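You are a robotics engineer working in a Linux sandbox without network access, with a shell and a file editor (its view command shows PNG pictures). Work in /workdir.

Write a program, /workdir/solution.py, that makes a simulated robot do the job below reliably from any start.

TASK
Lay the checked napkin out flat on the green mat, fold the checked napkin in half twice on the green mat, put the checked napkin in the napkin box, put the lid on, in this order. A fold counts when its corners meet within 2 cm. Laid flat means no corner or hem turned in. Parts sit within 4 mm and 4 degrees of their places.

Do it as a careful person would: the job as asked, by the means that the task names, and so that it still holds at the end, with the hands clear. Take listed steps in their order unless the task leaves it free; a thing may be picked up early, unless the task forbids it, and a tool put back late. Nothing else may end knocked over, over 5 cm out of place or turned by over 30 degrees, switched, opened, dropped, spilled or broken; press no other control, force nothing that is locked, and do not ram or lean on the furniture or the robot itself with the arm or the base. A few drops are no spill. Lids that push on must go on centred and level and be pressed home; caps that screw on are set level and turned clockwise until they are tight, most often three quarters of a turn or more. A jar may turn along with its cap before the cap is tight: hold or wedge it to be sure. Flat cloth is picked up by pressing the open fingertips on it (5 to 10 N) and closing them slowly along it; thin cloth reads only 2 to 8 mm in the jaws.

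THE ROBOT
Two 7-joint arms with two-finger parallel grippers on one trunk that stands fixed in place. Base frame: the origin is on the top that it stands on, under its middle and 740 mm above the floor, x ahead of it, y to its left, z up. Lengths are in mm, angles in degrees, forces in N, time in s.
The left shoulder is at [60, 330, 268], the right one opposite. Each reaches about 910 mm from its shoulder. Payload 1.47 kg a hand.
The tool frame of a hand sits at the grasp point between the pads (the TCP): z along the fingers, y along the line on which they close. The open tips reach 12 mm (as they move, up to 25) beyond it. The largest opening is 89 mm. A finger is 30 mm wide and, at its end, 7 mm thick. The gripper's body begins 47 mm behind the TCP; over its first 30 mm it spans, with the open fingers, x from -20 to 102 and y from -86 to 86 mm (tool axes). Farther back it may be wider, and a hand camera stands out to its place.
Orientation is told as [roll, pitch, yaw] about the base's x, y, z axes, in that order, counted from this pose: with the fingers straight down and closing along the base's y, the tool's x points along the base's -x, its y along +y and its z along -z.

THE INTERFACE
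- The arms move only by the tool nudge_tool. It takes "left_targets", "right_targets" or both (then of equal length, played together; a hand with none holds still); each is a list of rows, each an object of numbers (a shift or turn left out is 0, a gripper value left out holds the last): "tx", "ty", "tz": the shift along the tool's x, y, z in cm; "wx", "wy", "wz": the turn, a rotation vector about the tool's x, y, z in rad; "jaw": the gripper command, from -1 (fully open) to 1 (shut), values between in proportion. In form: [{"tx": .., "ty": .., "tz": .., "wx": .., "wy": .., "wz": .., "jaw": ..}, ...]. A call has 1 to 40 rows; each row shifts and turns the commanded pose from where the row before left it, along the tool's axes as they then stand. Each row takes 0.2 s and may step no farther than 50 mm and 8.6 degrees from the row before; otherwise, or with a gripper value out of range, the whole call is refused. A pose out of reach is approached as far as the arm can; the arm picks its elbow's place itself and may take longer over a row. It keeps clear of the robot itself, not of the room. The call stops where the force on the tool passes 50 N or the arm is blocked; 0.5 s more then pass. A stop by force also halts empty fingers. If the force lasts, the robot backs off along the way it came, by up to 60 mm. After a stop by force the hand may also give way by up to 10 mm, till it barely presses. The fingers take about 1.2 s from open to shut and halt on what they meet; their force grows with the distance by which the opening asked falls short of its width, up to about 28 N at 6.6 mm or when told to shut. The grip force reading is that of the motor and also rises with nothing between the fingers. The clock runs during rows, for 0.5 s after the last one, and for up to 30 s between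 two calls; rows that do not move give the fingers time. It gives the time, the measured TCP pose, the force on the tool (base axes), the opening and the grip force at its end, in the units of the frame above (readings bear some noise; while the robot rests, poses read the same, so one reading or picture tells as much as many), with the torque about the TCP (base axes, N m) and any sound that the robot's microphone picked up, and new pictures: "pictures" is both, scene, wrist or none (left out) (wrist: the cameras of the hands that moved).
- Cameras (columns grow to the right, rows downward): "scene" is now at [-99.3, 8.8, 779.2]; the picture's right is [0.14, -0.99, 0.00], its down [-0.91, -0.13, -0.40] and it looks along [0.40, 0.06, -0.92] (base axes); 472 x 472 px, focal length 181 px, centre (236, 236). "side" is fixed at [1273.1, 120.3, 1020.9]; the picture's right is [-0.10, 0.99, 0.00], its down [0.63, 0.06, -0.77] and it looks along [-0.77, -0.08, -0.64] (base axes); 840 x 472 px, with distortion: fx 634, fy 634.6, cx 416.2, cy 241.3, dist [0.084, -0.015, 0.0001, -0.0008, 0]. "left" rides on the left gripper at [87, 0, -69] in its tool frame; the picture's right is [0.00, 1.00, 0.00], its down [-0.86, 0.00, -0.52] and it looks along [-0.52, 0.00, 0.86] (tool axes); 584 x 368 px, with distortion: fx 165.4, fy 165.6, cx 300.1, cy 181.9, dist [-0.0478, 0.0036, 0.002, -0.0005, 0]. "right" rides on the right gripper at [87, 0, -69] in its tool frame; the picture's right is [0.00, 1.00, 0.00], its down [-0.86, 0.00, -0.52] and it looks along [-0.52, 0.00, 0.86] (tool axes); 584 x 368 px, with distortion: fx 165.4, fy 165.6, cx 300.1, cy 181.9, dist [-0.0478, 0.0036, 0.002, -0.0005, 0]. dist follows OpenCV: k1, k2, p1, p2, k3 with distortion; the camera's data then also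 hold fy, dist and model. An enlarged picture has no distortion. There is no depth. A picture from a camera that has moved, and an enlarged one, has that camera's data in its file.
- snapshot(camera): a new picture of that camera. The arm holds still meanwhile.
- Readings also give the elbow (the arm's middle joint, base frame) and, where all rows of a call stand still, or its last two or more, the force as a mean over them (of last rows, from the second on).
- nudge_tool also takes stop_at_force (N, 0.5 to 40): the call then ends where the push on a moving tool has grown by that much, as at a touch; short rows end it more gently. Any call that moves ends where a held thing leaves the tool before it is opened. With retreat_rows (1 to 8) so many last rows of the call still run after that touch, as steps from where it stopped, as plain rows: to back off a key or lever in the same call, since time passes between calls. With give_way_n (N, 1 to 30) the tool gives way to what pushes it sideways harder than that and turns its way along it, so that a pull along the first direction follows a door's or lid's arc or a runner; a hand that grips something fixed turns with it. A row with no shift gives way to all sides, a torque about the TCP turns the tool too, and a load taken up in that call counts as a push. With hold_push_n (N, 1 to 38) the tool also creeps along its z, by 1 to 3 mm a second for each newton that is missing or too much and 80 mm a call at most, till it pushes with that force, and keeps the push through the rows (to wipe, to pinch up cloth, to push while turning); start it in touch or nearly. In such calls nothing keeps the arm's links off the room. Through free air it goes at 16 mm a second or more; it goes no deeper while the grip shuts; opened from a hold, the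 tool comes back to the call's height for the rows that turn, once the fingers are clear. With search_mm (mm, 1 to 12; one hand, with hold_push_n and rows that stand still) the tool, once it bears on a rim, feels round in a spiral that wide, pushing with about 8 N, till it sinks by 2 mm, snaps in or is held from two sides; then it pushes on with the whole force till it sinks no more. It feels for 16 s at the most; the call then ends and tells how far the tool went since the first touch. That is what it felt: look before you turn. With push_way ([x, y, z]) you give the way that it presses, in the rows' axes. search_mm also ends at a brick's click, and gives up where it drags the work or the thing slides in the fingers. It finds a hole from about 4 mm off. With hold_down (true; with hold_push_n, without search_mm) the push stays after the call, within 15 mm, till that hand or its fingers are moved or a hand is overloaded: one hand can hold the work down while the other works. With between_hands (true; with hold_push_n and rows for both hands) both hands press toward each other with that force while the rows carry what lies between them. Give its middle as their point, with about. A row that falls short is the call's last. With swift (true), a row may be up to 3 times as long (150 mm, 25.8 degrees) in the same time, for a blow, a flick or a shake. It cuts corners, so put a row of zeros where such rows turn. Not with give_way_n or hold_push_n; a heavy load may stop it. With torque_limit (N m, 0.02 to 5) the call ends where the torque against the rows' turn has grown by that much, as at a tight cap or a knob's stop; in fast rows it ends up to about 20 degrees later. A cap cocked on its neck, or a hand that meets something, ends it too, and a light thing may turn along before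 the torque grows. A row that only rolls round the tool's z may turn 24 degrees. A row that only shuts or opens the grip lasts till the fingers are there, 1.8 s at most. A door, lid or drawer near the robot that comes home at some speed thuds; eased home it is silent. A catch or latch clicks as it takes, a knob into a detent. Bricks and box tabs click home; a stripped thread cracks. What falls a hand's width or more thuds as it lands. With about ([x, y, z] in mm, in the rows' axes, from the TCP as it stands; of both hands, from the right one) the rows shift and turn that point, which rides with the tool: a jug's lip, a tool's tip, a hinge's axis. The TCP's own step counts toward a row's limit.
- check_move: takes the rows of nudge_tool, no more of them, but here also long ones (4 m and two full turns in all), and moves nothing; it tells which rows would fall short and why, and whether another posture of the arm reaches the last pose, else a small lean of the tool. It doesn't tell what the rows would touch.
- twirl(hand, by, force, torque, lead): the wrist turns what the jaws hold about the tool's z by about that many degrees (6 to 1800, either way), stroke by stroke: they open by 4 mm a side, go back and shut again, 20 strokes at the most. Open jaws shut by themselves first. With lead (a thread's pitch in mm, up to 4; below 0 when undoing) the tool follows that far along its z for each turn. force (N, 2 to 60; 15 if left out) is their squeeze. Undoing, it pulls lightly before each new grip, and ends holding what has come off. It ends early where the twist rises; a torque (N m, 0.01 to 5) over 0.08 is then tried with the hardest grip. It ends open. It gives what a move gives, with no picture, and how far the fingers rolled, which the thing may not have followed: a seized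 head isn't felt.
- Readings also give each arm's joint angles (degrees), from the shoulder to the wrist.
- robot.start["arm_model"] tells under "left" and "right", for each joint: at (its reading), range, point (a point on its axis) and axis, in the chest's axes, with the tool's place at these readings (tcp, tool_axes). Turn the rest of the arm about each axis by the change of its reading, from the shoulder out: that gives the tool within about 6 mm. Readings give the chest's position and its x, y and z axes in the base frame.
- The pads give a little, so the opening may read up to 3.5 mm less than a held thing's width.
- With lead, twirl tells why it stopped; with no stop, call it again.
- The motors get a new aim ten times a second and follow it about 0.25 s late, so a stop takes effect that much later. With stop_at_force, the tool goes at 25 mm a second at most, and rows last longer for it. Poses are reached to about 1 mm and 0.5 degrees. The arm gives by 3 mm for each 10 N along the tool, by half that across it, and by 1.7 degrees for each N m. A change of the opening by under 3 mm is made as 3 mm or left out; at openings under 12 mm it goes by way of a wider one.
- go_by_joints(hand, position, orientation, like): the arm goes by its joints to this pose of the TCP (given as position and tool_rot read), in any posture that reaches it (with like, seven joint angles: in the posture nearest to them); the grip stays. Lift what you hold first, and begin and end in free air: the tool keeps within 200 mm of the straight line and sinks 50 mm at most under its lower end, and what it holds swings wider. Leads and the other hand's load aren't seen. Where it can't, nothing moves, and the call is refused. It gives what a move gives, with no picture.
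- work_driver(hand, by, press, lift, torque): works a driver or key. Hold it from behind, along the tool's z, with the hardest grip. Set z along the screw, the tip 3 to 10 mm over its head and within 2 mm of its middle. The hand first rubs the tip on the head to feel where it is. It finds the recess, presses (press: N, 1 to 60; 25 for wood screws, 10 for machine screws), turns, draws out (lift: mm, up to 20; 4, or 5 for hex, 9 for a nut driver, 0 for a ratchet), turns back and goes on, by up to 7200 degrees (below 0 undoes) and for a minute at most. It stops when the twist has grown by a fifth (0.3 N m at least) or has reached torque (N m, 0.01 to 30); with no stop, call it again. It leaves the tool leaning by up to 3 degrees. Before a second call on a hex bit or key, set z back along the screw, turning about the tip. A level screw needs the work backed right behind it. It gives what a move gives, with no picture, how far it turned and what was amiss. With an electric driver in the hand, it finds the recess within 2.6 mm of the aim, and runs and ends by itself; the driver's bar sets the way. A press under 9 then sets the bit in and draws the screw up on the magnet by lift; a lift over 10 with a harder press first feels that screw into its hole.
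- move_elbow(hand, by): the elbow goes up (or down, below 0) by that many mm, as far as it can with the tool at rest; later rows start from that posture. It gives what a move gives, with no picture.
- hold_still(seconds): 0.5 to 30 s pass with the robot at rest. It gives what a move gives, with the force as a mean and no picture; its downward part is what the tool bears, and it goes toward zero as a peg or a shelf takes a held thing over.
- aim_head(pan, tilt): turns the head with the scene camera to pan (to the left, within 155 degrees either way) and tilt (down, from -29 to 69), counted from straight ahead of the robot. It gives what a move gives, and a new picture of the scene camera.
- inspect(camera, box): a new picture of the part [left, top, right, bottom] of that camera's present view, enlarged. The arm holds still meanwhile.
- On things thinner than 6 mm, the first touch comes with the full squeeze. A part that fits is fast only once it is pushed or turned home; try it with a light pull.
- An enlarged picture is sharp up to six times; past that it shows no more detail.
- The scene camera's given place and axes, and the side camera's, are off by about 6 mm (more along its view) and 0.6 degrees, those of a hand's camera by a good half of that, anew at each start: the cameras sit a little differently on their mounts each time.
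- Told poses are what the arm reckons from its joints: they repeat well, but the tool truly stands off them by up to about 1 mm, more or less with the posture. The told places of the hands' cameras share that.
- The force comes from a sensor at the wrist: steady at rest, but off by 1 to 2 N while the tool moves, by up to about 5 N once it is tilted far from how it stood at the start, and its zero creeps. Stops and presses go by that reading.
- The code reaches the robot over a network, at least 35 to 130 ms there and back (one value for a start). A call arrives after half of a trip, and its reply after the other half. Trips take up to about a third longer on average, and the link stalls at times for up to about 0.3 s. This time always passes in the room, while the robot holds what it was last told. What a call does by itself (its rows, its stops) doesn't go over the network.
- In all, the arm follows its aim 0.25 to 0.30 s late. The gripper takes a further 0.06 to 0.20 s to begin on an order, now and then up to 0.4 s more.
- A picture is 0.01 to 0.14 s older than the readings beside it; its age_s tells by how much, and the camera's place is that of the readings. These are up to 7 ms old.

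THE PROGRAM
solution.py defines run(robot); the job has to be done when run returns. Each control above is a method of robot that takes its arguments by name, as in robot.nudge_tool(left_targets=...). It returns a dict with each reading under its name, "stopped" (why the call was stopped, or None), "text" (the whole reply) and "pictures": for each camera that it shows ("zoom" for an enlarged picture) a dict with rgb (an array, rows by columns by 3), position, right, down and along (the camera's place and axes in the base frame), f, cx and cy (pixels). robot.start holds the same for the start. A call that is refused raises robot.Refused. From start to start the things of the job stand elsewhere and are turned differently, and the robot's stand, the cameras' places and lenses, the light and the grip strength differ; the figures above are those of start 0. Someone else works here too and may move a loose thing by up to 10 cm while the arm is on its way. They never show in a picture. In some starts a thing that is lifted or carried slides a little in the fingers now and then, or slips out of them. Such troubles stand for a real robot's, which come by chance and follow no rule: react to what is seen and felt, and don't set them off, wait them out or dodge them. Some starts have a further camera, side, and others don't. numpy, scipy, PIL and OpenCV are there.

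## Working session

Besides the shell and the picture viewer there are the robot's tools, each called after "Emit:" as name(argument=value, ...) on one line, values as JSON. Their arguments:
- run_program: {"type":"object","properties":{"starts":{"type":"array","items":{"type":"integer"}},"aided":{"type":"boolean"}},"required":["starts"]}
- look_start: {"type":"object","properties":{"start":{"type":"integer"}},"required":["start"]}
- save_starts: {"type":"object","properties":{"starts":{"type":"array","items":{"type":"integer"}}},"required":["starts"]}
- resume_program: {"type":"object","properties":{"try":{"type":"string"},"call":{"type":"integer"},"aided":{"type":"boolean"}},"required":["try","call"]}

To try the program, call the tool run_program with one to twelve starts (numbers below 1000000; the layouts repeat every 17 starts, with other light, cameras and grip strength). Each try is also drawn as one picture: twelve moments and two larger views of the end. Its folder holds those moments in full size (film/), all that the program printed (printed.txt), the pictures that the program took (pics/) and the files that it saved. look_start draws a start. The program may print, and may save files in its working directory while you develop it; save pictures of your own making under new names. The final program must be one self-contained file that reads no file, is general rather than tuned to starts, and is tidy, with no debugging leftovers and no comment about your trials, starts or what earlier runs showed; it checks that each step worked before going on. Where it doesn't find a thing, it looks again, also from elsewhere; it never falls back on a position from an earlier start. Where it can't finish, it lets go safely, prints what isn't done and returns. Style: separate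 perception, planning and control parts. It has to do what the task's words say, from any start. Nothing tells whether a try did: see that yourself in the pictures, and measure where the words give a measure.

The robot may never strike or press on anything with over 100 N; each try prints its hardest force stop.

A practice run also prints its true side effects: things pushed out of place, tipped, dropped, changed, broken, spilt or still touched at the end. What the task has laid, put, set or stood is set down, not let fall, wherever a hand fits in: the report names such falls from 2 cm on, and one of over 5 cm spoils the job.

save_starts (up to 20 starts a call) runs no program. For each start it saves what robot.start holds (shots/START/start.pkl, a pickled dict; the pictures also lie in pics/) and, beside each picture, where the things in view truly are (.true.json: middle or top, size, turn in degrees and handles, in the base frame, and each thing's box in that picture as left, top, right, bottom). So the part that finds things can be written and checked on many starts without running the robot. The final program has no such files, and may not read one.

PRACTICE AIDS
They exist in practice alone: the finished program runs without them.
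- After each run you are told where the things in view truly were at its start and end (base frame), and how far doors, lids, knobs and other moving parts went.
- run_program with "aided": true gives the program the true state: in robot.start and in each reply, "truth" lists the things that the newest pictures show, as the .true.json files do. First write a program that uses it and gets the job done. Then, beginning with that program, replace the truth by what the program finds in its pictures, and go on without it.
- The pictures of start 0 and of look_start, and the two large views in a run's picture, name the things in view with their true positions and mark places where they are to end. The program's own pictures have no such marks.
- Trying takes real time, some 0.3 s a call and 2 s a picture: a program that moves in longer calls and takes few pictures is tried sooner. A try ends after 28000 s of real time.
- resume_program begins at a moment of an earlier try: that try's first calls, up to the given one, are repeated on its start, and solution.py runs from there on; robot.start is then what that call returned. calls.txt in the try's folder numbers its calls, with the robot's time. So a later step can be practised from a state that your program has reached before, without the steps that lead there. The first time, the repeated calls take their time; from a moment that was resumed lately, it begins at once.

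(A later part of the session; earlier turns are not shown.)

```bash
cd /workdir; ls; ls dev runs; cat dev/ctl0.py
```

```text
dev
pics
runs
shots
solution.py
start0
v
dev:
base.py
cam.py
ctl0.py
last.sh
mont.py

runs:
002_start7
003_start3
003_start6
003_start7
003_start9
004_start0
004_start12
004_start14
004_start15
004_start3
004_start6
004_start7
004_start9
005_start0
005_start14
005_start15
005_start3
005_start4
005_start7
006_start3
007_start3
008_start3
009_start7
010_start3
011_start3
012_start3
013_start3
014_start3
015_start3
016_start3
017_start3
018_start3
019_start3
import time, pickle, json
import numpy as np, cv2
from scipy.spatial.transform import Rotation as Rot
HANDS=('left','right')
SHOULDER={'left':np.array([60.,330,268]),'right':np.array([60.,-330,268])}
R0=np.diag([-1.,1.,-1.])
LOG=open('log.txt','a',buffering=1)
def log(*a): print(*a,file=LOG)
np.set_printoptions(precision=1,suppress=True,linewidth=200)
def P(xy,z,yaw,lean=(0,0)): return np.array([xy[0],xy[1],z,yaw,lean[0],lean[1]],float)
def RofP(p): return (Rot.from_rotvec([p[4],p[5],0],degrees=True)*Rot.from_euler('z',p[3],degrees=True)).as_matrix()@R0
def jawv(mm): return float(np.clip(1-2*mm/89.,-1,1))
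def heading(v): return np.degrees(np.arctan2(v[1],v[0]))
def way(a): return np.array([np.cos(np.radians(a)),np.sin(np.radians(a))])
def unit(v): v=np.asarray(v,float); return v/np.linalg.norm(v)
def tipz(o): return np.interp(o,[0,20,40,50,60,75,89],[24.3,24.9,24.2,23,21.1,17.4,12.3])
def azim(h,xy): return heading(np.asarray(xy[:2])-SHOULDER[h][:2])
class Bot:
    def __init__(s,robot):
        s.r=robot; s.st=dict(robot.start); s.t0=time.time(); s.n=0
        s.aim={h:s.meas(h) for h in HANDS}
    def meas(s,h):
        R=Rot.from_euler('xyz',s.st[h+'_tool_rot'],degrees=True)
        z=R.apply([0,0,1]); ax=np.cross([0,0,1],z); n=np.linalg.norm(ax)
        lean=ax/max(n,1e-9)*np.degrees(np.arctan2(n,z[2]))
        yaw=(Rot.from_rotvec(lean,degrees=True).inv()*R).as_rotvec(degrees=True)[2]
        p=s.st[h+'_position']; j=s.st[h+'_joint angles'][6]
        exp=azim(h,p)-180+(j if h=='left' else -j)
        yaw+=360*round((exp-yaw)/360)
        return P(p,p[2],yaw,lean)
    def up(s,d,tag=''):
        s.st.update({k:v for k,v in d.items() if k!='pictures'}); s.n+=1
        log(f"[{s.n} {time.time()-s.t0:.0f}s c{s.st['clock']}] {tag}", *[f"{h[0]}:{s.meas(h)} F{s.st[h+'_force']} o{s.st[h+'_opening']} g{s.st[h+'_gripper_force']} j{s.st[h+'_joint angles'][2]:.0f},{s.st[h+'_joint angles'][6]:.0f}" for h in HANDS])
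        for l in d['text'].split('\n'):
            if not l.startswith(('left_','right_','clock','chest','head ')) and 'times; it has' not in l and 'joints allow' not in l and l!='taken' and 'stops so far' not in l: log('    !',l)
        return d
    def yawfor(s,h,xy,yaw,period=180,prefer=None):
        mid=azim(h,xy)-180; pref=s.aim[h][3] if prefer is None else prefer
        c=[yaw+period*k for k in range(-12,12) if abs(yaw+period*k-mid)<=150] or [yaw+period*round((mid-yaw)/period)]
        return min(c,key=lambda a:abs(a-pref))
    def go(s,step=40,ang=8,n=1,tag='',kw=None,**hands):
        hands={h:(v if isinstance(v,list) else [v]) for h,v in hands.items()}
        K=len(next(iter(hands.values()))); cur={h:s.aim[h] for h in hands}; poses={h:[] for h in hands}
        for k in range(K):
            m=n; tg={}
            for h in hands:
                w=hands[h][k]; q,j=w if isinstance(w,tuple) else (w,None)
                q=cur[h] if q is None else q; tg[h]=(q,j); d=q-cur[h]
                m=max(m,int(np.ceil(np.linalg.norm(d[:3])/step)),int(np.ceil(np.linalg.norm(d[3:])/ang)))
            for h in hands:
                q,j=tg[h]
                poses[h]+=[(cur[h]+(q-cur[h])*i/m,j) for i in range(1,m+1)]; cur[h]=q
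        N=len(next(iter(poses.values())))
        for a in range(0,N,40):
            args={}
            for h in hands:
                rows=[]; p=s.aim[h]
                for q,j in poses[h][a:a+40]:
                    R=RofP(p); t=R.T@(q-p)[:3]/10; w=Rot.from_matrix(R.T@RofP(q)).as_rotvec()
                    row={k:float(v) for k,v in zip(('tx','ty','tz','wx','wy','wz'),[*t,*w])}
                    if j is not None: row['jaw']=jawv(j)
                    rows.append(row); p=q
                args[h+'_targets']=rows; s.aim[h]=p
            d=s.up(s.r.nudge_tool(**args,**(kw or {})),tag)
            for h in hands:
                e=s.meas(h)-s.aim[h]
                if d['stopped'] or 'hold_push_n' in (kw or {}) or np.linalg.norm(e[:3])>5 or np.linalg.norm(e[3:])>2:
                    log('    resync',h,e); s.aim[h]=s.meas(h); s.aim[h][2]-=0.3*max(0,s.st[h+'_force'][2])
            if d['stopped']: break
        return d
    def at(s,h,z=None,dz=0,dxy=(0,0),yaw=None):
        p=s.aim[h].copy(); p[:2]+=dxy; p[2]=(p[2] if z is None else z)+dz
        if yaw is not None: p[3]=yaw
        return p
    def look(s,cam='scene',box=None):
        d=s.up(s.r.inspect(camera=cam,box=box) if box else s.r.snapshot(camera=cam),'look'); return list(d['pictures'].values())[0]
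    def thing(s,name): return [t for t in s.st['truth'] if t['name']==name and ('centre' in t or name=='green mat')][0]
    def corners(s):
        t=s.thing('checked napkin'); C=np.array(t['own_corners'])
        log('   corners',t['own_corners'],t['lies_open'],'top',t['top_z'],'sides',np.linalg.norm(C-np.roll(C,-1,0),axis=1)); return C
    def view(s,xy,size=520,z=0):
        pic=s.scene; d=np.array([xy[0],xy[1],z])-pic['position']; r=d@pic['along']
        u,v=pic['cx']+pic['f']*(d@pic['right'])/r,pic['cy']+pic['f']*(d@pic['down'])/r; w=size/2*pic['f']/r
        return s.look('scene',[int(u-w),int(v-w),int(u+w),int(v+w)])
    def head(s,xy):
        s.scene=s.up(s.r.aim_head(pan=float(heading(np.array(xy[:2])+[100,0])),tilt=58))['pictures']['scene']
    def pinch(s,o=40,f=5,**hands):
        # hands: name=(xy,yaw)
        s.go(**{h:(P(xy,max(90,s.aim[h][2]),y),o) for h,(xy,y) in hands.items()})
        s.go(**{h:[P(xy,45,y),P(xy,tipz(o)+3,y)] for h,(xy,y) in hands.items()})
        s.go(**{h:[None]*2 for h in hands},kw=dict(hold_push_n=f),tag='press')
        s.go(**{h:[(None,j) for j in list(np.arange(o-10,0,-10))+[0]] for h in hands},kw=dict(hold_push_n=f),tag='close')
        s.go(**{h:(s.at(h,dz=2),0) for h in hands},kw=dict(pictures='wrist'))
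    def parklid(s):
        m=np.array(s.mat); lid=s.lid; c=lid['centre']
        y=s.yawfor('right',c,lid['yaw'],90,prefer=-180)
        s.go(right=(P(c,250,y),70),left=P([250,430],250,-150))
        s.go(right=[P(c,100,y),P(c,tipz(45)+25,y)])
        s.go(right=(None,0),kw=dict(pictures='wrist'))
        t=m[:2]+[125,-440]; y2=90*round(y/90)
        s.go(right=[P(c,80,y),P(t,80,y2),P(t,tipz(45)+26,y2)],step=25,kw=dict(pictures='wrist'))
        s.go(right=(None,70)); s.go(right=P(t,250,y2),kw=dict(pictures='wrist'))
def boot(robot):
    b=Bot(robot); b.look(); b.mat=b.thing('green mat')['top']; b.lid=b.thing('bow lid'); b.box=b.thing('napkin box'); return b
def project(p,Q):
    d=np.asarray(Q,float)-np.array(p['position'])
    z=d@np.array(p['along']); z=np.where(z>1,z,np.nan)
    return np.stack([p['f']*(d@np.array(p['right']))/z+p['cx'],p['f']*(d@np.array(p['down']))/z+p['cy']],-1)
def topview(p,c,hx=240,hy=330,z=0):
    X,Y=np.meshgrid(c[0]+hx-np.arange(2*hx),c[1]+hy-np.arange(2*hy),indexing='ij')
    uv=np.nan_to_num(project(p,np.stack([X,Y,np.full_like(X,z)],-1)),nan=-9).astype(np.float32)-0.5
    return cv2.remap(p['rgb'],uv[...,0],uv[...,1],cv2.INTER_CUBIC)
def outline(b,im,c,hx=240,hy=330):
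    f=im.astype(np.float32); m=((f[...,0]-f[...,1])/(f.sum(2)+20)>-0.02)&(f[...,0]>f[...,2]*0.95)&(f.sum(2)>20)
    X,Y=np.meshgrid(c[0]+hx-np.arange(2*hx),c[1]+hy-np.arange(2*hy),indexing='ij')
    m&=(abs(X-b.mat[0])<218)&(abs(Y-b.mat[1])<292)
    m=cv2.morphologyEx(m.astype(np.uint8),cv2.MORPH_OPEN,np.ones((3,3)))
    cs=max(cv2.findContours(m,cv2.RETR_EXTERNAL,cv2.CHAIN_APPROX_NONE)[0],key=cv2.contourArea)[:,0]
    return np.stack([c[0]+hx-cs[:,1],c[1]+hy-cs[:,0]],1)
def survey(b,name,first=None):
    W=b.W
    b.go(left=[b.at('left',z=max(150,b.aim['left'][2])),(P([330,400],280,-180),89)],right=[b.at('right',z=max(150,b.aim['right'][2])),(P(W+[-70,0],370,-180,(0,-12)),89)],step=50,ang=8.5)
    pic=b.look('right',[160,10,424,210]); im=topview(pic,W); cv2.imwrite(f'top_{name}.png',im[:,:,::-1]); log('SURVEY',name)
    return outline(b,im,W),b.corners()
def parkbox(b):
    c=np.array(b.box['centre'][:2]); yaw=b.box['yaw']; t=np.array([max(c[0],340),max(c[1],b.W[1]+390)])
    a=min([yaw+90*k for k in range(4)],key=lambda a:-way(a)@unit([1,0]))
    g=c+way(a)*99.5; y=b.yawfor('left',g,a+90,prefer=-200)
    b.go(left=[(P(g,200,y),24),P(g,70,y),P(g,38,y)]); b.go(left=(None,0))
    g2=g+t-c
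    b.go(left=[P(g,46,y),P(g2,46,y),P(g2,38,y)],step=25,kw=dict(pictures='wrist')); b.go(left=(None,24)); b.go(left=P(g2,200,y))
def stretch(b,most=50):
    d=unit(b.aim['left'][:2]-b.aim['right'][:2])
    b.go(left=b.at('left',dxy=d*most/2),right=b.at('right',dxy=-d*most/2),step=3,kw=dict(stop_at_force=2.0),tag='stretch')
    return np.linalg.norm(b.aim['left'][:2]-b.aim['right'][:2])
def pair(b,mid,z,gap,yl,yr,lean=(0,0)):
    return P(mid+[0,gap/2],z,yl,lean),P(mid-[0,gap/2],z,yr,lean)
def both(b,L,**k): return b.go(left=[l for l,r in L],right=[r for l,r in L],**k)
def reboot(robot):
    b=Bot(robot); b.look(); b.mat=b.thing('green mat')['top']; m=b.mat
    b.W=np.array([np.clip(400,m[0]-40,m[0]+40),np.clip(0,m[1]-70,m[1]+70)]); b.head(b.W); return b
def pinch2(b,o=30,f=5,seq=(0,),**hands):
    b.go(**{h:(P(xy,max(90,b.aim[h][2]),y),o) for h,(xy,y) in hands.items()})
    b.go(**{h:[P(xy,45,y),P(xy,tipz(o)+1.5,y)] for h,(xy,y) in hands.items()})
    b.go(**{h:[None]*2 for h in hands},kw=dict(hold_push_n=f,pictures='wrist'),tag='press')
    b.go(**{h:[(None,j) for j in seq] for h in hands},kw=dict(hold_push_n=f,pictures='wrist'),tag='close')
def ends(C,near=True):
    i=np.argsort(C[:,0]*(1 if near else -1)); a=C[i[:2]]; z=C[i[2:]]
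    return a[np.argsort(-a[:,1])][:,:2],z[np.argsort(-z[:,1])][:,:2]
def side(b,h,xy,z=10):
    pass
def close_view(b,h):
    return b.look(h,[210,150,390,270])
def peek(b,h,xy,w=70):
    pic=b.look(h); uv=project(pic,[xy[0],xy[1],5]); r=(np.array([xy[0],xy[1],5])-pic['position'])@pic['along']; k=max(w*165/r,20)
    return b.look(h,[int(uv[0]-k),int(uv[1]-k*0.6),int(uv[0]+k),int(uv[1]+k*0.6)])
def check(b,L):
    args={}
    for k,h in enumerate(HANDS):
        rows=[]; p=b.aim[h]
        for w in L:
            q=w[k]; R=RofP(p); t=R.T@(q-p)[:3]/10; r=Rot.from_matrix(R.T@RofP(q)).as_rotvec()
            rows.append({k:float(v) for k,v in zip(('tx','ty','tz','wx','wy','wz'),[*t,*r])}); p=q
        args[h+'_targets']=rows
    return b.r.check_move(**args)
def leanto(n,a):
    # gripper body leans toward n by a degrees (fingers point toward -n)
    return np.array([-n[1],n[0]])*a
def tipP(xy,h,yaw,n,a):
    L=24.3; r=np.radians(a)
    return P(np.asarray(xy)+n*L*np.sin(r),h+L*np.cos(r),yaw,leanto(n,a))
def fold(b,A,B,A2,B2,pl,pr,inn=9,o=30,side=17,short=10,apex=0.85,lean=0,press=True,hz=4,tag=''):
    e=unit(A-B); n=np.array([e[1],-e[0]]); n*=np.sign(n@(A2-A))
    gl=A-e*side+n*inn; gr=B+e*side+n*inn
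    yl=b.yawfor('left',gl,heading(e),prefer=pl); yr=b.yawfor('right',gr,heading(e),prefer=pr)
    pinch2(b,o,5,(0,),left=(gl,yl),right=(gr,yr)); b.corners(); close_view(b,'left'); close_view(b,'right')
    e2=unit(A2-B2); n2=np.array([e2[1],-e2[0]]); n2*=np.sign(n2@n); mid=(A2+B2)/2-n2*short; half=np.linalg.norm(gl-gr)/2
    tl,tr=mid+e2*half,mid-e2*half; rot=(heading(e2)-heading(e)+180)%360-180
    D=np.linalg.norm(tl-gl)/2; L=[]
    for s,h in [(0.03,0.15),(0.22,0.58),(0.5,1),(0.78,0.58),(0.97,0.15),(1,0)]:
        a=lean*np.clip((s-0.3)/0.6,0,1)
        L.append((tipP(gl+(tl-gl)*s,hz+h*D*apex,yl+rot*s,n2,a),tipP(gr+(tr-gr)*s,hz+h*D*apex,yr+rot*s,n2,a)))
    both(b,L,step=18); b.corners(); close_view(b,'right'); b.view(b.W); b.look('side')
    u=np.array([*(n2*np.cos(np.radians(lean))),-np.sin(np.radians(lean)),0,0,0])
    if lean==0:
        b.go(**{h:[(b.aim[h]+u*3*k,6*k) for k in (2,3,4,5)] for h in HANDS}); b.corners()
        if press:
            b.go(**{h:b.at(h,dxy=n2*12,z=28+hz-4) for h in HANDS},step=4); b.corners()
            b.go(left=[None]*4,right=[None]*4,kw=dict(hold_push_n=5),tag='press')
    else:
        b.go(**{h:[(b.aim[h]-u*k*3,6*k) for k in (2,)] for h in HANDS}); b.corners(); close_view(b,'right')
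        b.go(**{h:b.at(h,dxy=n2*25,dz=3) for h in HANDS},step=6)
    close_view(b,'left'); close_view(b,'right'); b.corners()
    b.go(**{h:b.at(h,z=100) for h in HANDS})
    b.go(**{h:P(b.aim[h][:2]+e2*(40 if h=='left' else -40),150,b.aim[h][3]) for h in HANDS})
    O,C=survey(b,'fold'+tag); return C
def sideview(b,xyz,size=200):
    pic=b.r.start['pictures'].get('side') if False else None
    if not hasattr(b,'sidepic'): b.sidepic=b.look('side')
    pic=b.sidepic; uv=project(pic,xyz); r=(np.array(xyz)-pic['position'])@pic['along']; w=size/2*pic['f']/r
    return b.look('side',[int(uv[0]-w),int(uv[1]-w*0.56),int(uv[0]+w),int(uv[1]+w*0.56)])
def quick(robot):
    b=Bot(robot); b.look('right'); b.mat=[315,0,0]; b.W=np.array([355.,0]); return b
def midfold(b,gl,gr,yl,yr,n,end,o=30,lean=40,H=200,hz=5,tag=''):
    pinch2(b,o,5,(0,),left=(gl,yl),right=(gr,yr)); b.corners(); close_view(b,'left'); close_view(b,'right')
    mid=(gl+gr)/2; d=(gl-gr)/2
    def pr(c,h,a): return tipP(c+d,h,yl,n,a),tipP(c-d,h,yr,n,a)
    s=end-n*215
    both(b,[pr(mid,90,0),pr(mid,H-20,0),pr(s,H-25,0)],step=20); b.corners(); b.view(b.W,500,80); sideview(b,[*s,90],500)
    both(b,[pr(s+n*60,135,lean*0.3),pr(s+n*160,35,lean),pr(s+n*195,hz+6,lean),pr(end,hz,lean)],step=18); b.corners(); close_view(b,'left'); close_view(b,'right')
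    r=np.radians(lean); v=np.array([*(-n*np.cos(r)),np.sin(r),0,0,0])
    b.go(**{h:[(b.aim[h]+v*k*3*(lean>0),6*k) for k in (2,3)] for h in HANDS}); b.corners()
    b.go(**{h:b.at(h,dxy=n*30*np.sin(r),dz=30*np.cos(r)*(0.5 if lean else 1)) for h in HANDS},step=10); close_view(b,'left'); close_view(b,'right')
    e=unit(d)
    b.go(left=P(end+d+e*50+n*20,150,yl),right=P(end-d-e*50+n*20,150,yr))
    O,C=survey(b,'fold'+tag); return O,C
def zfold(b,A,B,pl,pr,centre,top,bot,inn=19,o=28,side=17,hz=3,drag=50,tag='',rel='press'):
    C=b.corners()[:,:2]
    e=unit(A-B); n=np.array([e[1],-e[0]]); n*=np.sign(n@(C.mean(0)-A))
    gl=A-e*side+n*inn; gr=B+e*side+n*inn
    ex=120-np.linalg.norm(gl-gr)
    if ex>0: gl=gl+e*ex/2; gr=gr-e*ex/2
    yl=heading(e)+180*round((pl-heading(e))/180); yr=heading(e)+180*round((pr-heading(e))/180)
    b.go(left=(P(gl+e*30,150,yl),o),right=(P(gr-e*30,150,yr),o))
    pinch2(b,o,5,(0,),left=(gl,yl),right=(gr,yr)); C0=b.corners(); close_view(b,'left'); close_view(b,'right')
    mid=(gl+gr)/2; d=(gl-gr)/2
    def pr_(c,h): return tipP(c+d,h,yl,n,0),tipP(c-d,h,yr,n,0)
    hem=centre-n*78; s=hem-n*drag
    both(b,[pr_(mid+n*20,100),pr_(s-n*15,315)],step=30); b.corners()
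    both(b,[pr_(s+n*10,298),pr_(s+n*80,262),pr_(s+n*(drag+135),140)],step=18); C=b.corners()
    b.look('left',[150,30,450,220]); b.look('right',[150,30,450,220]); sideview(b,[*centre,90],500)
    hb=C[bot][:,:2].mean(0); t=hb+n*(inn-5); t=t+e*((mid-C0[top][:,:2].mean(0))@e); log('NOTE target',t,'planned hem',hem)
    apex=s+n*(drag+135)
    both(b,[pr_(apex+(t-apex)*0.5,75),pr_(apex+(t-apex)*0.92,hz+12),pr_(t,hz)],step=15); b.corners(); close_view(b,'left'); close_view(b,'right')
    b.go(left=[None]*2,right=[None]*2,kw=dict(hold_push_n=2),tag='press')
    b.go(**{h:[(None,j) for j in (10,18,o)] for h in HANDS},kw=dict(hold_push_n=2)); b.corners(); close_view(b,'left'); close_view(b,'right')
    b.go(**{h:b.at(h,z=70) for h in HANDS})
    b.go(left=P(t+d+e*40,150,yl),right=P(t-d-e*40,150,yr))
    O,C=survey(b,'fold'+tag); return O,C
def trial(b,h,xy,yaw,o,f,seq,lift=0):
    b.go(**{h:[(P(xy,60,yaw),o),P(xy,tipz(o)+4,yaw)]})
    b.go(**{h:[None]*3},kw=dict(hold_push_n=f),tag='press'); t=b.st['clock']; z=b.meas(h)[2]
    b.go(**{h:[(None,j) for j in seq]},kw=dict(hold_push_n=f),tag='close')
    log('NOTE',xy,'o',o,'f',f,seq,'->',b.st[h+'_opening'],b.st[h+'_gripper_force'],'F',b.st[h+'_force'],'dt',round(b.st['clock']-t,1),'z',z,b.meas(h)[2])
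    b.look(h,[190,130,410,270])
    b.go(**{h:[(None,o)]},kw=dict(hold_push_n=3)); b.go(**{h:b.at(h,z=60)})
def onefold(b,h,xy,yaw,n,end,o,f,lean=20,hz=6):
    b.go(**{h:[(P(xy,60,yaw),o),P(xy,tipz(o)+4,yaw)]})
    b.go(**{h:[None]*3},kw=dict(hold_push_n=f),tag='press')
    b.go(**{h:[(None,0)]},kw=dict(hold_push_n=f),tag='close'); log('NOTE',b.st[h+'_opening'],b.st[h+'_gripper_force']); b.corners()
    b.look(h,[190,130,410,270]); s=end-n*215; xy=np.array(xy)
    b.go(**{h:[tipP(xy,80,yaw,n,0),tipP(xy,170,yaw,n,0),tipP(s,170,yaw,n,0)]},step=20); b.corners(); sideview(b,[*s,90],400); b.look(h,[150,100,450,290])
    b.go(**{h:[tipP(s+n*20,150,yaw,n,0),tipP(s+n*70,122,yaw,n,lean*0.3),tipP(s+n*160,35,yaw,n,lean),tipP(s+n*195,hz+6,yaw,n,lean),tipP(end,hz,yaw,n,lean)]},step=18); b.corners(); b.look(h,[150,100,450,290])
    b.go(**{h:(None,22)}); b.corners(); b.go(**{h:b.at(h,dxy=n*12,dz=35)})
def plough(b,n,o=36,f=7,lean=0,**hands):
    # hands: name=(xy of the gap's middle, yaw); n points into the cloth
    L=leanto(-n,lean)
    b.go(**{h:[(P(xy,max(70,b.aim[h][2]),y,L),o),P(xy,40,y,L),P(xy,tipz(o)+3,y,L)] for h,(xy,y) in hands.items()})
    b.go(**{h:[None]*3 for h in hands},kw=dict(hold_push_n=f),tag='press')
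    for h in hands: b.look(h,[190,130,410,270])
    seq=list(np.arange(o-6,11,-6))+[0]
    b.go(**{h:[(b.at(h,dxy=n*(o-max(j,3))/2),j) for j in seq]+[None]*3 for h in hands},tag='close')
    log('NOTE',[(b.st[h+'_opening'],b.st[h+'_gripper_force'],b.st[h+'_force']) for h in hands]); b.corners()
    for h in hands: b.look(h,[190,130,410,270])
def grabedge(b,A,B,n,pl,pr,bite=28,o=34,side=17,f=7,lean=0):
    e=unit(A-B); gl=A-e*side+n*(bite-o/2); gr=B+e*side+n*(bite-o/2)
    ex=120-np.linalg.norm(gl-gr)
    if ex>0: gl=gl+e*ex/2; gr=gr-e*ex/2
    yl=heading(e)+180*round((pl-heading(e))/180); yr=heading(e)+180*round((pr-heading(e))/180)
    b.go(left=(P(gl+e*30,150,yl),o),right=(P(gr-e*30,150,yr),o))
    plough(b,n,o,f,lean,left=(gl,yl),right=(gr,yr)); return gl+n*(o-3)/2,gr+n*(o-3)/2,yl,yr
def letgo(b,n,iron=30):
    b.go(**{h:[(b.at(h,dxy=-n*j/2),j) for j in (12,20,28)]+[None] for h in HANDS}); b.corners()
    if iron: b.go(**{h:b.at(h,dxy=-n*iron) for h in HANDS},step=6); b.corners()
    close_view(b,'left'); close_view(b,'right')
    b.go(**{h:b.at(h,z=70) for h in HANDS})
def zfold(b,A,B,pl,pr,centre,top,bot,hz=5,tag='',iron=25):
    C=b.corners()[:,:2]; e=unit(A-B); n=np.array([e[1],-e[0]]); n*=np.sign(n@(C.mean(0)-A))
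    gl,gr,yl,yr=grabedge(b,A,B,n,pl,pr); mid=(gl+gr)/2; d=(gl-gr)/2
    def pr_(c,h): return tipP(c+d,h,yl,n,0),tipP(c-d,h,yr,n,0)
    hem=centre-n*78; apex=hem+n*140
    both(b,[pr_(mid+n*20,100),pr_(apex-n*215,305)],step=30); b.corners()
    both(b,[pr_(apex-n*200,288),pr_(apex-n*100,240),pr_(apex,135)],step=18); C=b.corners()
    b.look('left',[150,30,450,220]); b.look('right',[150,30,450,220])
    hb=C[bot][:,:2].mean(0); t=hb+n*20; t=t+e*((apex-t)@e); log('NOTE target',t,'planned hem',hem)
    both(b,[pr_(apex+(t-apex)*0.55,72),pr_(apex+(t-apex)*0.92,hz+14),pr_(t,hz)],step=15); b.corners()
    letgo(b,n,iron)
    b.go(left=P(t+d+e*40,150,yl),right=P(t-d-e*40,150,yr))
    O,C=survey(b,'fold'+tag); return O,C
def plough(b,n,o=36,f=7,lean=0,**hands):
    L=leanto(-n,lean); sh=-n*24*np.sin(np.radians(lean))
    b.go(**{h:[(P(xy+sh,max(70,b.aim[h][2]),y,L),o),P(xy+sh,40,y,L),P(xy+sh,tipz(o)+3+0.3*lean,y,L)] for h,(xy,y) in hands.items()})
    b.go(**{h:[None]*3 for h in hands},kw=dict(hold_push_n=f),tag='press')
    seq=list(np.arange(o-6,11,-6))+[0]
    b.go(**{h:[(b.at(h,dxy=n*(o-max(j,3))/2),j) for j in seq]+[None]*3 for h in hands},tag='close')
    log('NOTE',[(b.st[h+'_opening'],b.st[h+'_gripper_force'],b.st[h+'_force']) for h in hands]); b.corners()
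    for h in hands: b.look(h,[190,130,410,270])
def midfold(b,gl,gr,yl,yr,n,end,o=44,lean=15,hz=6,tag=''):
    pinch2(b,o,8,(0,),left=(gl,yl),right=(gr,yr)); log('NOTE',[(b.st[h+'_opening'],b.st[h+'_gripper_force']) for h in HANDS]); b.corners(); close_view(b,'left'); close_view(b,'right')
    mid=(gl+gr)/2; d=(gl-gr)/2
    def pr(c,h,a): return tipP(c+d,h,yl,n,a),tipP(c-d,h,yr,n,a)
    s=end-n*205
    both(b,[pr(mid,80,0),pr(mid,160,0),pr(s,160,0)],step=20); b.corners()
    both(b,[pr(s+n*15,140,0),pr(s+n*75,108,lean*0.3),pr(s+n*160,30,lean),pr(s+n*190,hz+6,lean),pr(end,hz,lean)],step=18); b.corners()
    b.go(**{h:[(b.at(h,dxy=n*j/2),j) for j in (12,24,36)]+[None] for h in HANDS}); b.corners(); close_view(b,'left'); close_view(b,'right')
    b.go(**{h:b.at(h,dxy=n*10,dz=40) for h in HANDS},step=15)
    e=unit(d); b.go(left=P(end+d+n*20,150,yl),right=P(end-d+n*20,150,yr))
    return survey(b,'fold'+tag)
def zfold(b,A,B,pl,pr,centre,top,bot,hz=5,tag='',lean=3.5):
    C=b.corners()[:,:2]; e=unit(A-B); n=np.array([e[1],-e[0]]); n*=np.sign(n@(C.mean(0)-A))
    gl,gr,yl,yr=grabedge(b,A,B,n,pl,pr,lean=lean); mid=(gl+gr)/2; d=(gl-gr)/2
    def pr_(c,h): return tipP(c+d,h,yl,n,0),tipP(c-d,h,yr,n,0)
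    hem=centre-n*78; apex=hem+n*170
    both(b,[pr_(mid+n*20,100),pr_(apex-n*205,305)],step=30); b.corners()
    both(b,[pr_(apex-n*195,288),pr_(apex-n*105,240),pr_(apex,135)],step=18); C=b.corners()
    b.look('left',[150,30,450,220]); b.look('right',[150,30,450,220])
    hb=C[bot][:,:2].mean(0); t=hb+n*16; t=t+e*((apex-t)@e); log('NOTE target',t,'planned hem',hem)
    both(b,[pr_(apex+(t-apex)*0.55,72),pr_(apex+(t-apex)*0.92,hz+14),pr_(t,hz)],step=15); b.corners()
    letgo(b,n,0)
    b.go(left=P(t+d+e*40,150,yl),right=P(t-d-e*40,150,yr))
    O,C=survey(b,'fold'+tag); return O,C
```

```bash
cd /workdir; cat dev/last.sh; cat dev/cam.py; cat dev/mont.py; ls shots/0 shots/0/pics; cat shots/0/pics/000_scene.true.json
```

```text
#!/bin/bash
# montage of zoom pictures + top views of the newest run, and the corner lines of its log
r=$(ls -d runs/* | tail -1); echo $r
grep -E "corners|!|SURVEY|NOTE" $r/log.txt | cut -c1-220
python3 dev/mont.py v/m.png ${1:-4} ${2:-400} $(ls $r/pics/*_zoom.png) $(ls $r/top_*.png 2>/dev/null)
import numpy as np, cv2, json, pickle, glob
def load(png):
    p=json.load(open(png[:-4]+'.json')); p['rgb']=cv2.imread(png)[:,:,::-1].copy()
    return p
def project(p,P):
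    d=np.asarray(P,float)-np.array(p['position'])
    x=d@np.array(p['right']); y=d@np.array(p['down']); z=d@np.array(p['along'])
    z=np.where(z>1,z,np.nan); x=x/z; y=y/z
    if 'dist' in p:
        k1,k2,p1,p2,k3=p['dist']; r=x*x+y*y; g=1+k1*r+k2*r*r+k3*r**3
        x,y=x*g+2*p1*x*y+p2*(r+2*x*x),y*g+p1*(r+2*y*y)+2*p2*x*y
    return np.stack([p['f']*x+p['cx'],p.get('fy',p['f'])*y+p['cy']],-1)
def top(p,x0,x1,y0,y1,s,z=0):
    X,Y=np.meshgrid(np.arange(x1,x0,-s),np.arange(y1,y0,-s),indexing='ij')
    uv=np.nan_to_num(project(p,np.stack([X,Y,np.full_like(X,z)],-1)),nan=-9).astype(np.float32)-0.5
    return cv2.remap(p['rgb'],uv[...,0],uv[...,1],cv2.INTER_LINEAR)
import sys,cv2,numpy as np,os
def mont(files,out,cols=3,W=560,labels=True):
    ims=[]
    for f in files:
        im=cv2.imread(f) if isinstance(f,str) else f
        s=W/im.shape[1]; im=cv2.resize(im,None,fx=s,fy=s,interpolation=cv2.INTER_AREA if s<1 else cv2.INTER_CUBIC)
        im=im[:,:W]
        if im.shape[1]<W: im=np.pad(im,((0,0),(0,W-im.shape[1]),(0,0)))
        if labels and isinstance(f,str):
            t='/'.join(f.split('/')[-3::2]) if '/pics/' in f else os.path.basename(f)
            cv2.putText(im,t,(3,14),0,0.45,(0,0,0),3); cv2.putText(im,t,(3,14),0,0.45,(0,255,255),1)
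        ims.append(im)
    rows=[]
    for i in range(0,len(ims),cols):
        r=ims[i:i+cols]; H=max(x.shape[0] for x in r)
        r=[np.pad(x,((0,H-x.shape[0]),(0,0),(0,0))) for x in r]
        while len(r)<cols: r.append(np.zeros((H,W,3),np.uint8))
        rows.append(np.hstack(r))
    cv2.imwrite(out,np.vstack(rows))
if __name__=='__main__':
    mont(sys.argv[4:],sys.argv[1],int(sys.argv[2]),int(sys.argv[3]))
shots/0:
pics
start.pkl

shots/0/pics:
000_left.json
000_left.png
000_left.true.json
000_right.json
000_right.png
000_right.true.json
000_scene.json
000_scene.png
000_scene.true.json
000_side.json
000_side.png
000_side.true.json
{"time_s": 0.0, "things": [{"name": "checked napkin", "centre": [336.0, -126.0, 21.0], "corners": [[425.0, -151.0, 1.0], [326.0, -44.0, 24.0], [256.0, -96.0, 17.0], [293.0, -235.0, 36.0]], "top_z": 53.0, "own_corners": [[425.0, -151.0, 1.0], [345.0, -53.0, 2.0], [364.0, -71.0, 24.0], [273.0, -226.0, 24.0]], "lies_open": 0.2, "box": [259, 205, 301, 235]}, {"name": "green mat", "top": [265.0, -100.0, 0.0], "size": [600.0, 450.0], "yaw": 90.0}, {"name": "napkin box", "top": [253.0, 158.0, 4.0], "size": [196.0, 196.0], "yaw": -163.0}, {"name": "napkin box", "centre": [253.0, 158.0, 20.0], "size": [202.0, 202.0, 40.0], "yaw": -163.0, "tilt": 0, "foot_top_z": [0.0, 40.0], "box": [190, 205, 239, 253]}, {"name": "bow lid", "centre": [307.0, -322.0, 22.0], "size": [212.0, 212.0, 44.0], "yaw": -24.0, "tilt": 0, "foot_top_z": [0.0, 44.0], "box": [287, 204, 349, 260]}]}
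```

```bash
cd /workdir; cat runs/005_start3/solution.py | sed -n '/^def run/,$p'; ls runs/005_start3 runs/005_start3/pics | head -120; python3 dev/mont.py v/m.png 4 400 runs/005_start{7,3,0,4,14,15}/top_{0,1,2,3}.png
```

```text
def run(robot):
    b=boot(robot); b.parklid(); m=np.array(b.mat[:2]); W=b.W=np.array([np.clip(400,m[0]-40,m[0]+40),np.clip(0,m[1]-70,m[1]+70)])
    parkbox(b); b.head(W)
    O,C=survey(b,'0'); c=O.mean(0)
    d=unit(c[:2]-C[3][:2]); g=C[3][:2]+d*20
    y=b.yawfor('right',g,heading(d),prefer=-200)
    b.pinch(right=(g,y))
    b.go(right=[P(g,200,y),P(W+[0,100],470,y),P(W+[0,100],400,y),P(W+[0,-70],170,y),P(W+[0,-190],32,y)],step=35)
    b.go(right=(None,40))
    O,C=survey(b,'1')
    i=np.argmin(np.linalg.norm(O-C[1][:2],axis=1)); cand=[]
    for sg in (1,-1):
        j=i
        while np.linalg.norm(O[j%len(O)]-O[i])<70: j+=sg
        q=O[j%len(O)]; e=unit(q-O[i]); n=np.array([-e[1],e[0]]); n*=np.sign(n@(O.mean(0)-q))
        k=np.arange(i,j,sg)%len(O); cand.append((np.abs((O[k]-O[i])@n).max(),q,n))
    _,q,n=min(cand,key=lambda t:t[0]); gl=q+n*15
    d=unit(O.mean(0)-C[3][:2]); gr=C[3][:2]+d*22
    yl=b.yawfor('left',gl,heading(gl-gr)+90,prefer=-180); yr=b.yawfor('right',gr,heading(d)+0,prefer=-270)
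    b.pinch(left=(gl,yl),right=(gr,yr))
    rot=90-heading(gl-gr); yl+=rot; yr+=rot
    both(b,[(b.at('left',z=120),b.at('right',z=120)),pair(b,W+[70,0],310,315,yl,yr)])
    gap=stretch(b,70)-6; log('GAP',gap); b.view(W,500,200); b.corners()
    both(b,[pair(b,W+[70,0],260,gap,yl,yr),pair(b,W+[-20,0],130,gap,yl,yr),pair(b,W+[-120,0],32,gap,yl,yr)],step=25)
    b.go(left=(None,40),right=(None,40))
    O,C=survey(b,'2')
    k=0 if C[0][0]>C[2][0] else 2
    e=unit(C[k][:2]-C[3][:2]); n=np.array([-e[1],e[0]]); n*=np.sign(n@(O.mean(0)-C[3][:2]))
    gl=C[k][:2]-e*18+n*20; gr=C[3][:2]+e*22+n*12
    yl=b.yawfor('left',gl,heading(e)+90,prefer=-220); yr=b.yawfor('right',gr,heading(e)+90,prefer=-220)
    b.pinch(left=(gl,yl),right=(gr,yr))
    rot=90-heading(gl-gr); yl+=rot; yr+=rot
    both(b,[(b.at('left',z=150),b.at('right',z=150)),pair(b,W+[-90,0],380,240,yl,yr)])
    gap=stretch(b,70)-4; log('GAP',gap); b.view(W,500,200); b.corners()
    both(b,[pair(b,W+[-130,0],310,gap,yl,yr),pair(b,W+[-10,0],180,gap,yl,yr),pair(b,W+[140,0],30,gap,yl,yr)],step=25)
    b.view(W); b.corners()
    b.go(left=(None,40),right=(None,40))
    O,C=survey(b,'3')
runs/005_start3:
calls.txt
film
film.png
log.txt
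pics
printed.txt
solution.py
top_0.png
top_1.png
top_2.png
top_3.png

runs/005_start3/pics:
000_left.json
000_left.png
000_right.json
000_right.png
000_scene.json
000_scene.png
000_side.json
000_side.png
001_scene.json
001_scene.png
005_right.json
005_right.png
006_right.json
006_right.png
009_right.json
009_right.png
013_left.json
013_left.png
017_scene.json
017_scene.png
019_zoom.json
019_zoom.png
026_right.json
026_right.png
031_zoom.json
031_zoom.png
038_left.json
038_left.png
038_right.json
038_right.png
042_zoom.json
042_zoom.png
047_zoom.json
047_zoom.png
054_left.json
054_left.png
054_right.json
054_right.png
057_zoom.json
057_zoom.png
060_zoom.json
060_zoom.png
064_zoom.json
064_zoom.png
```

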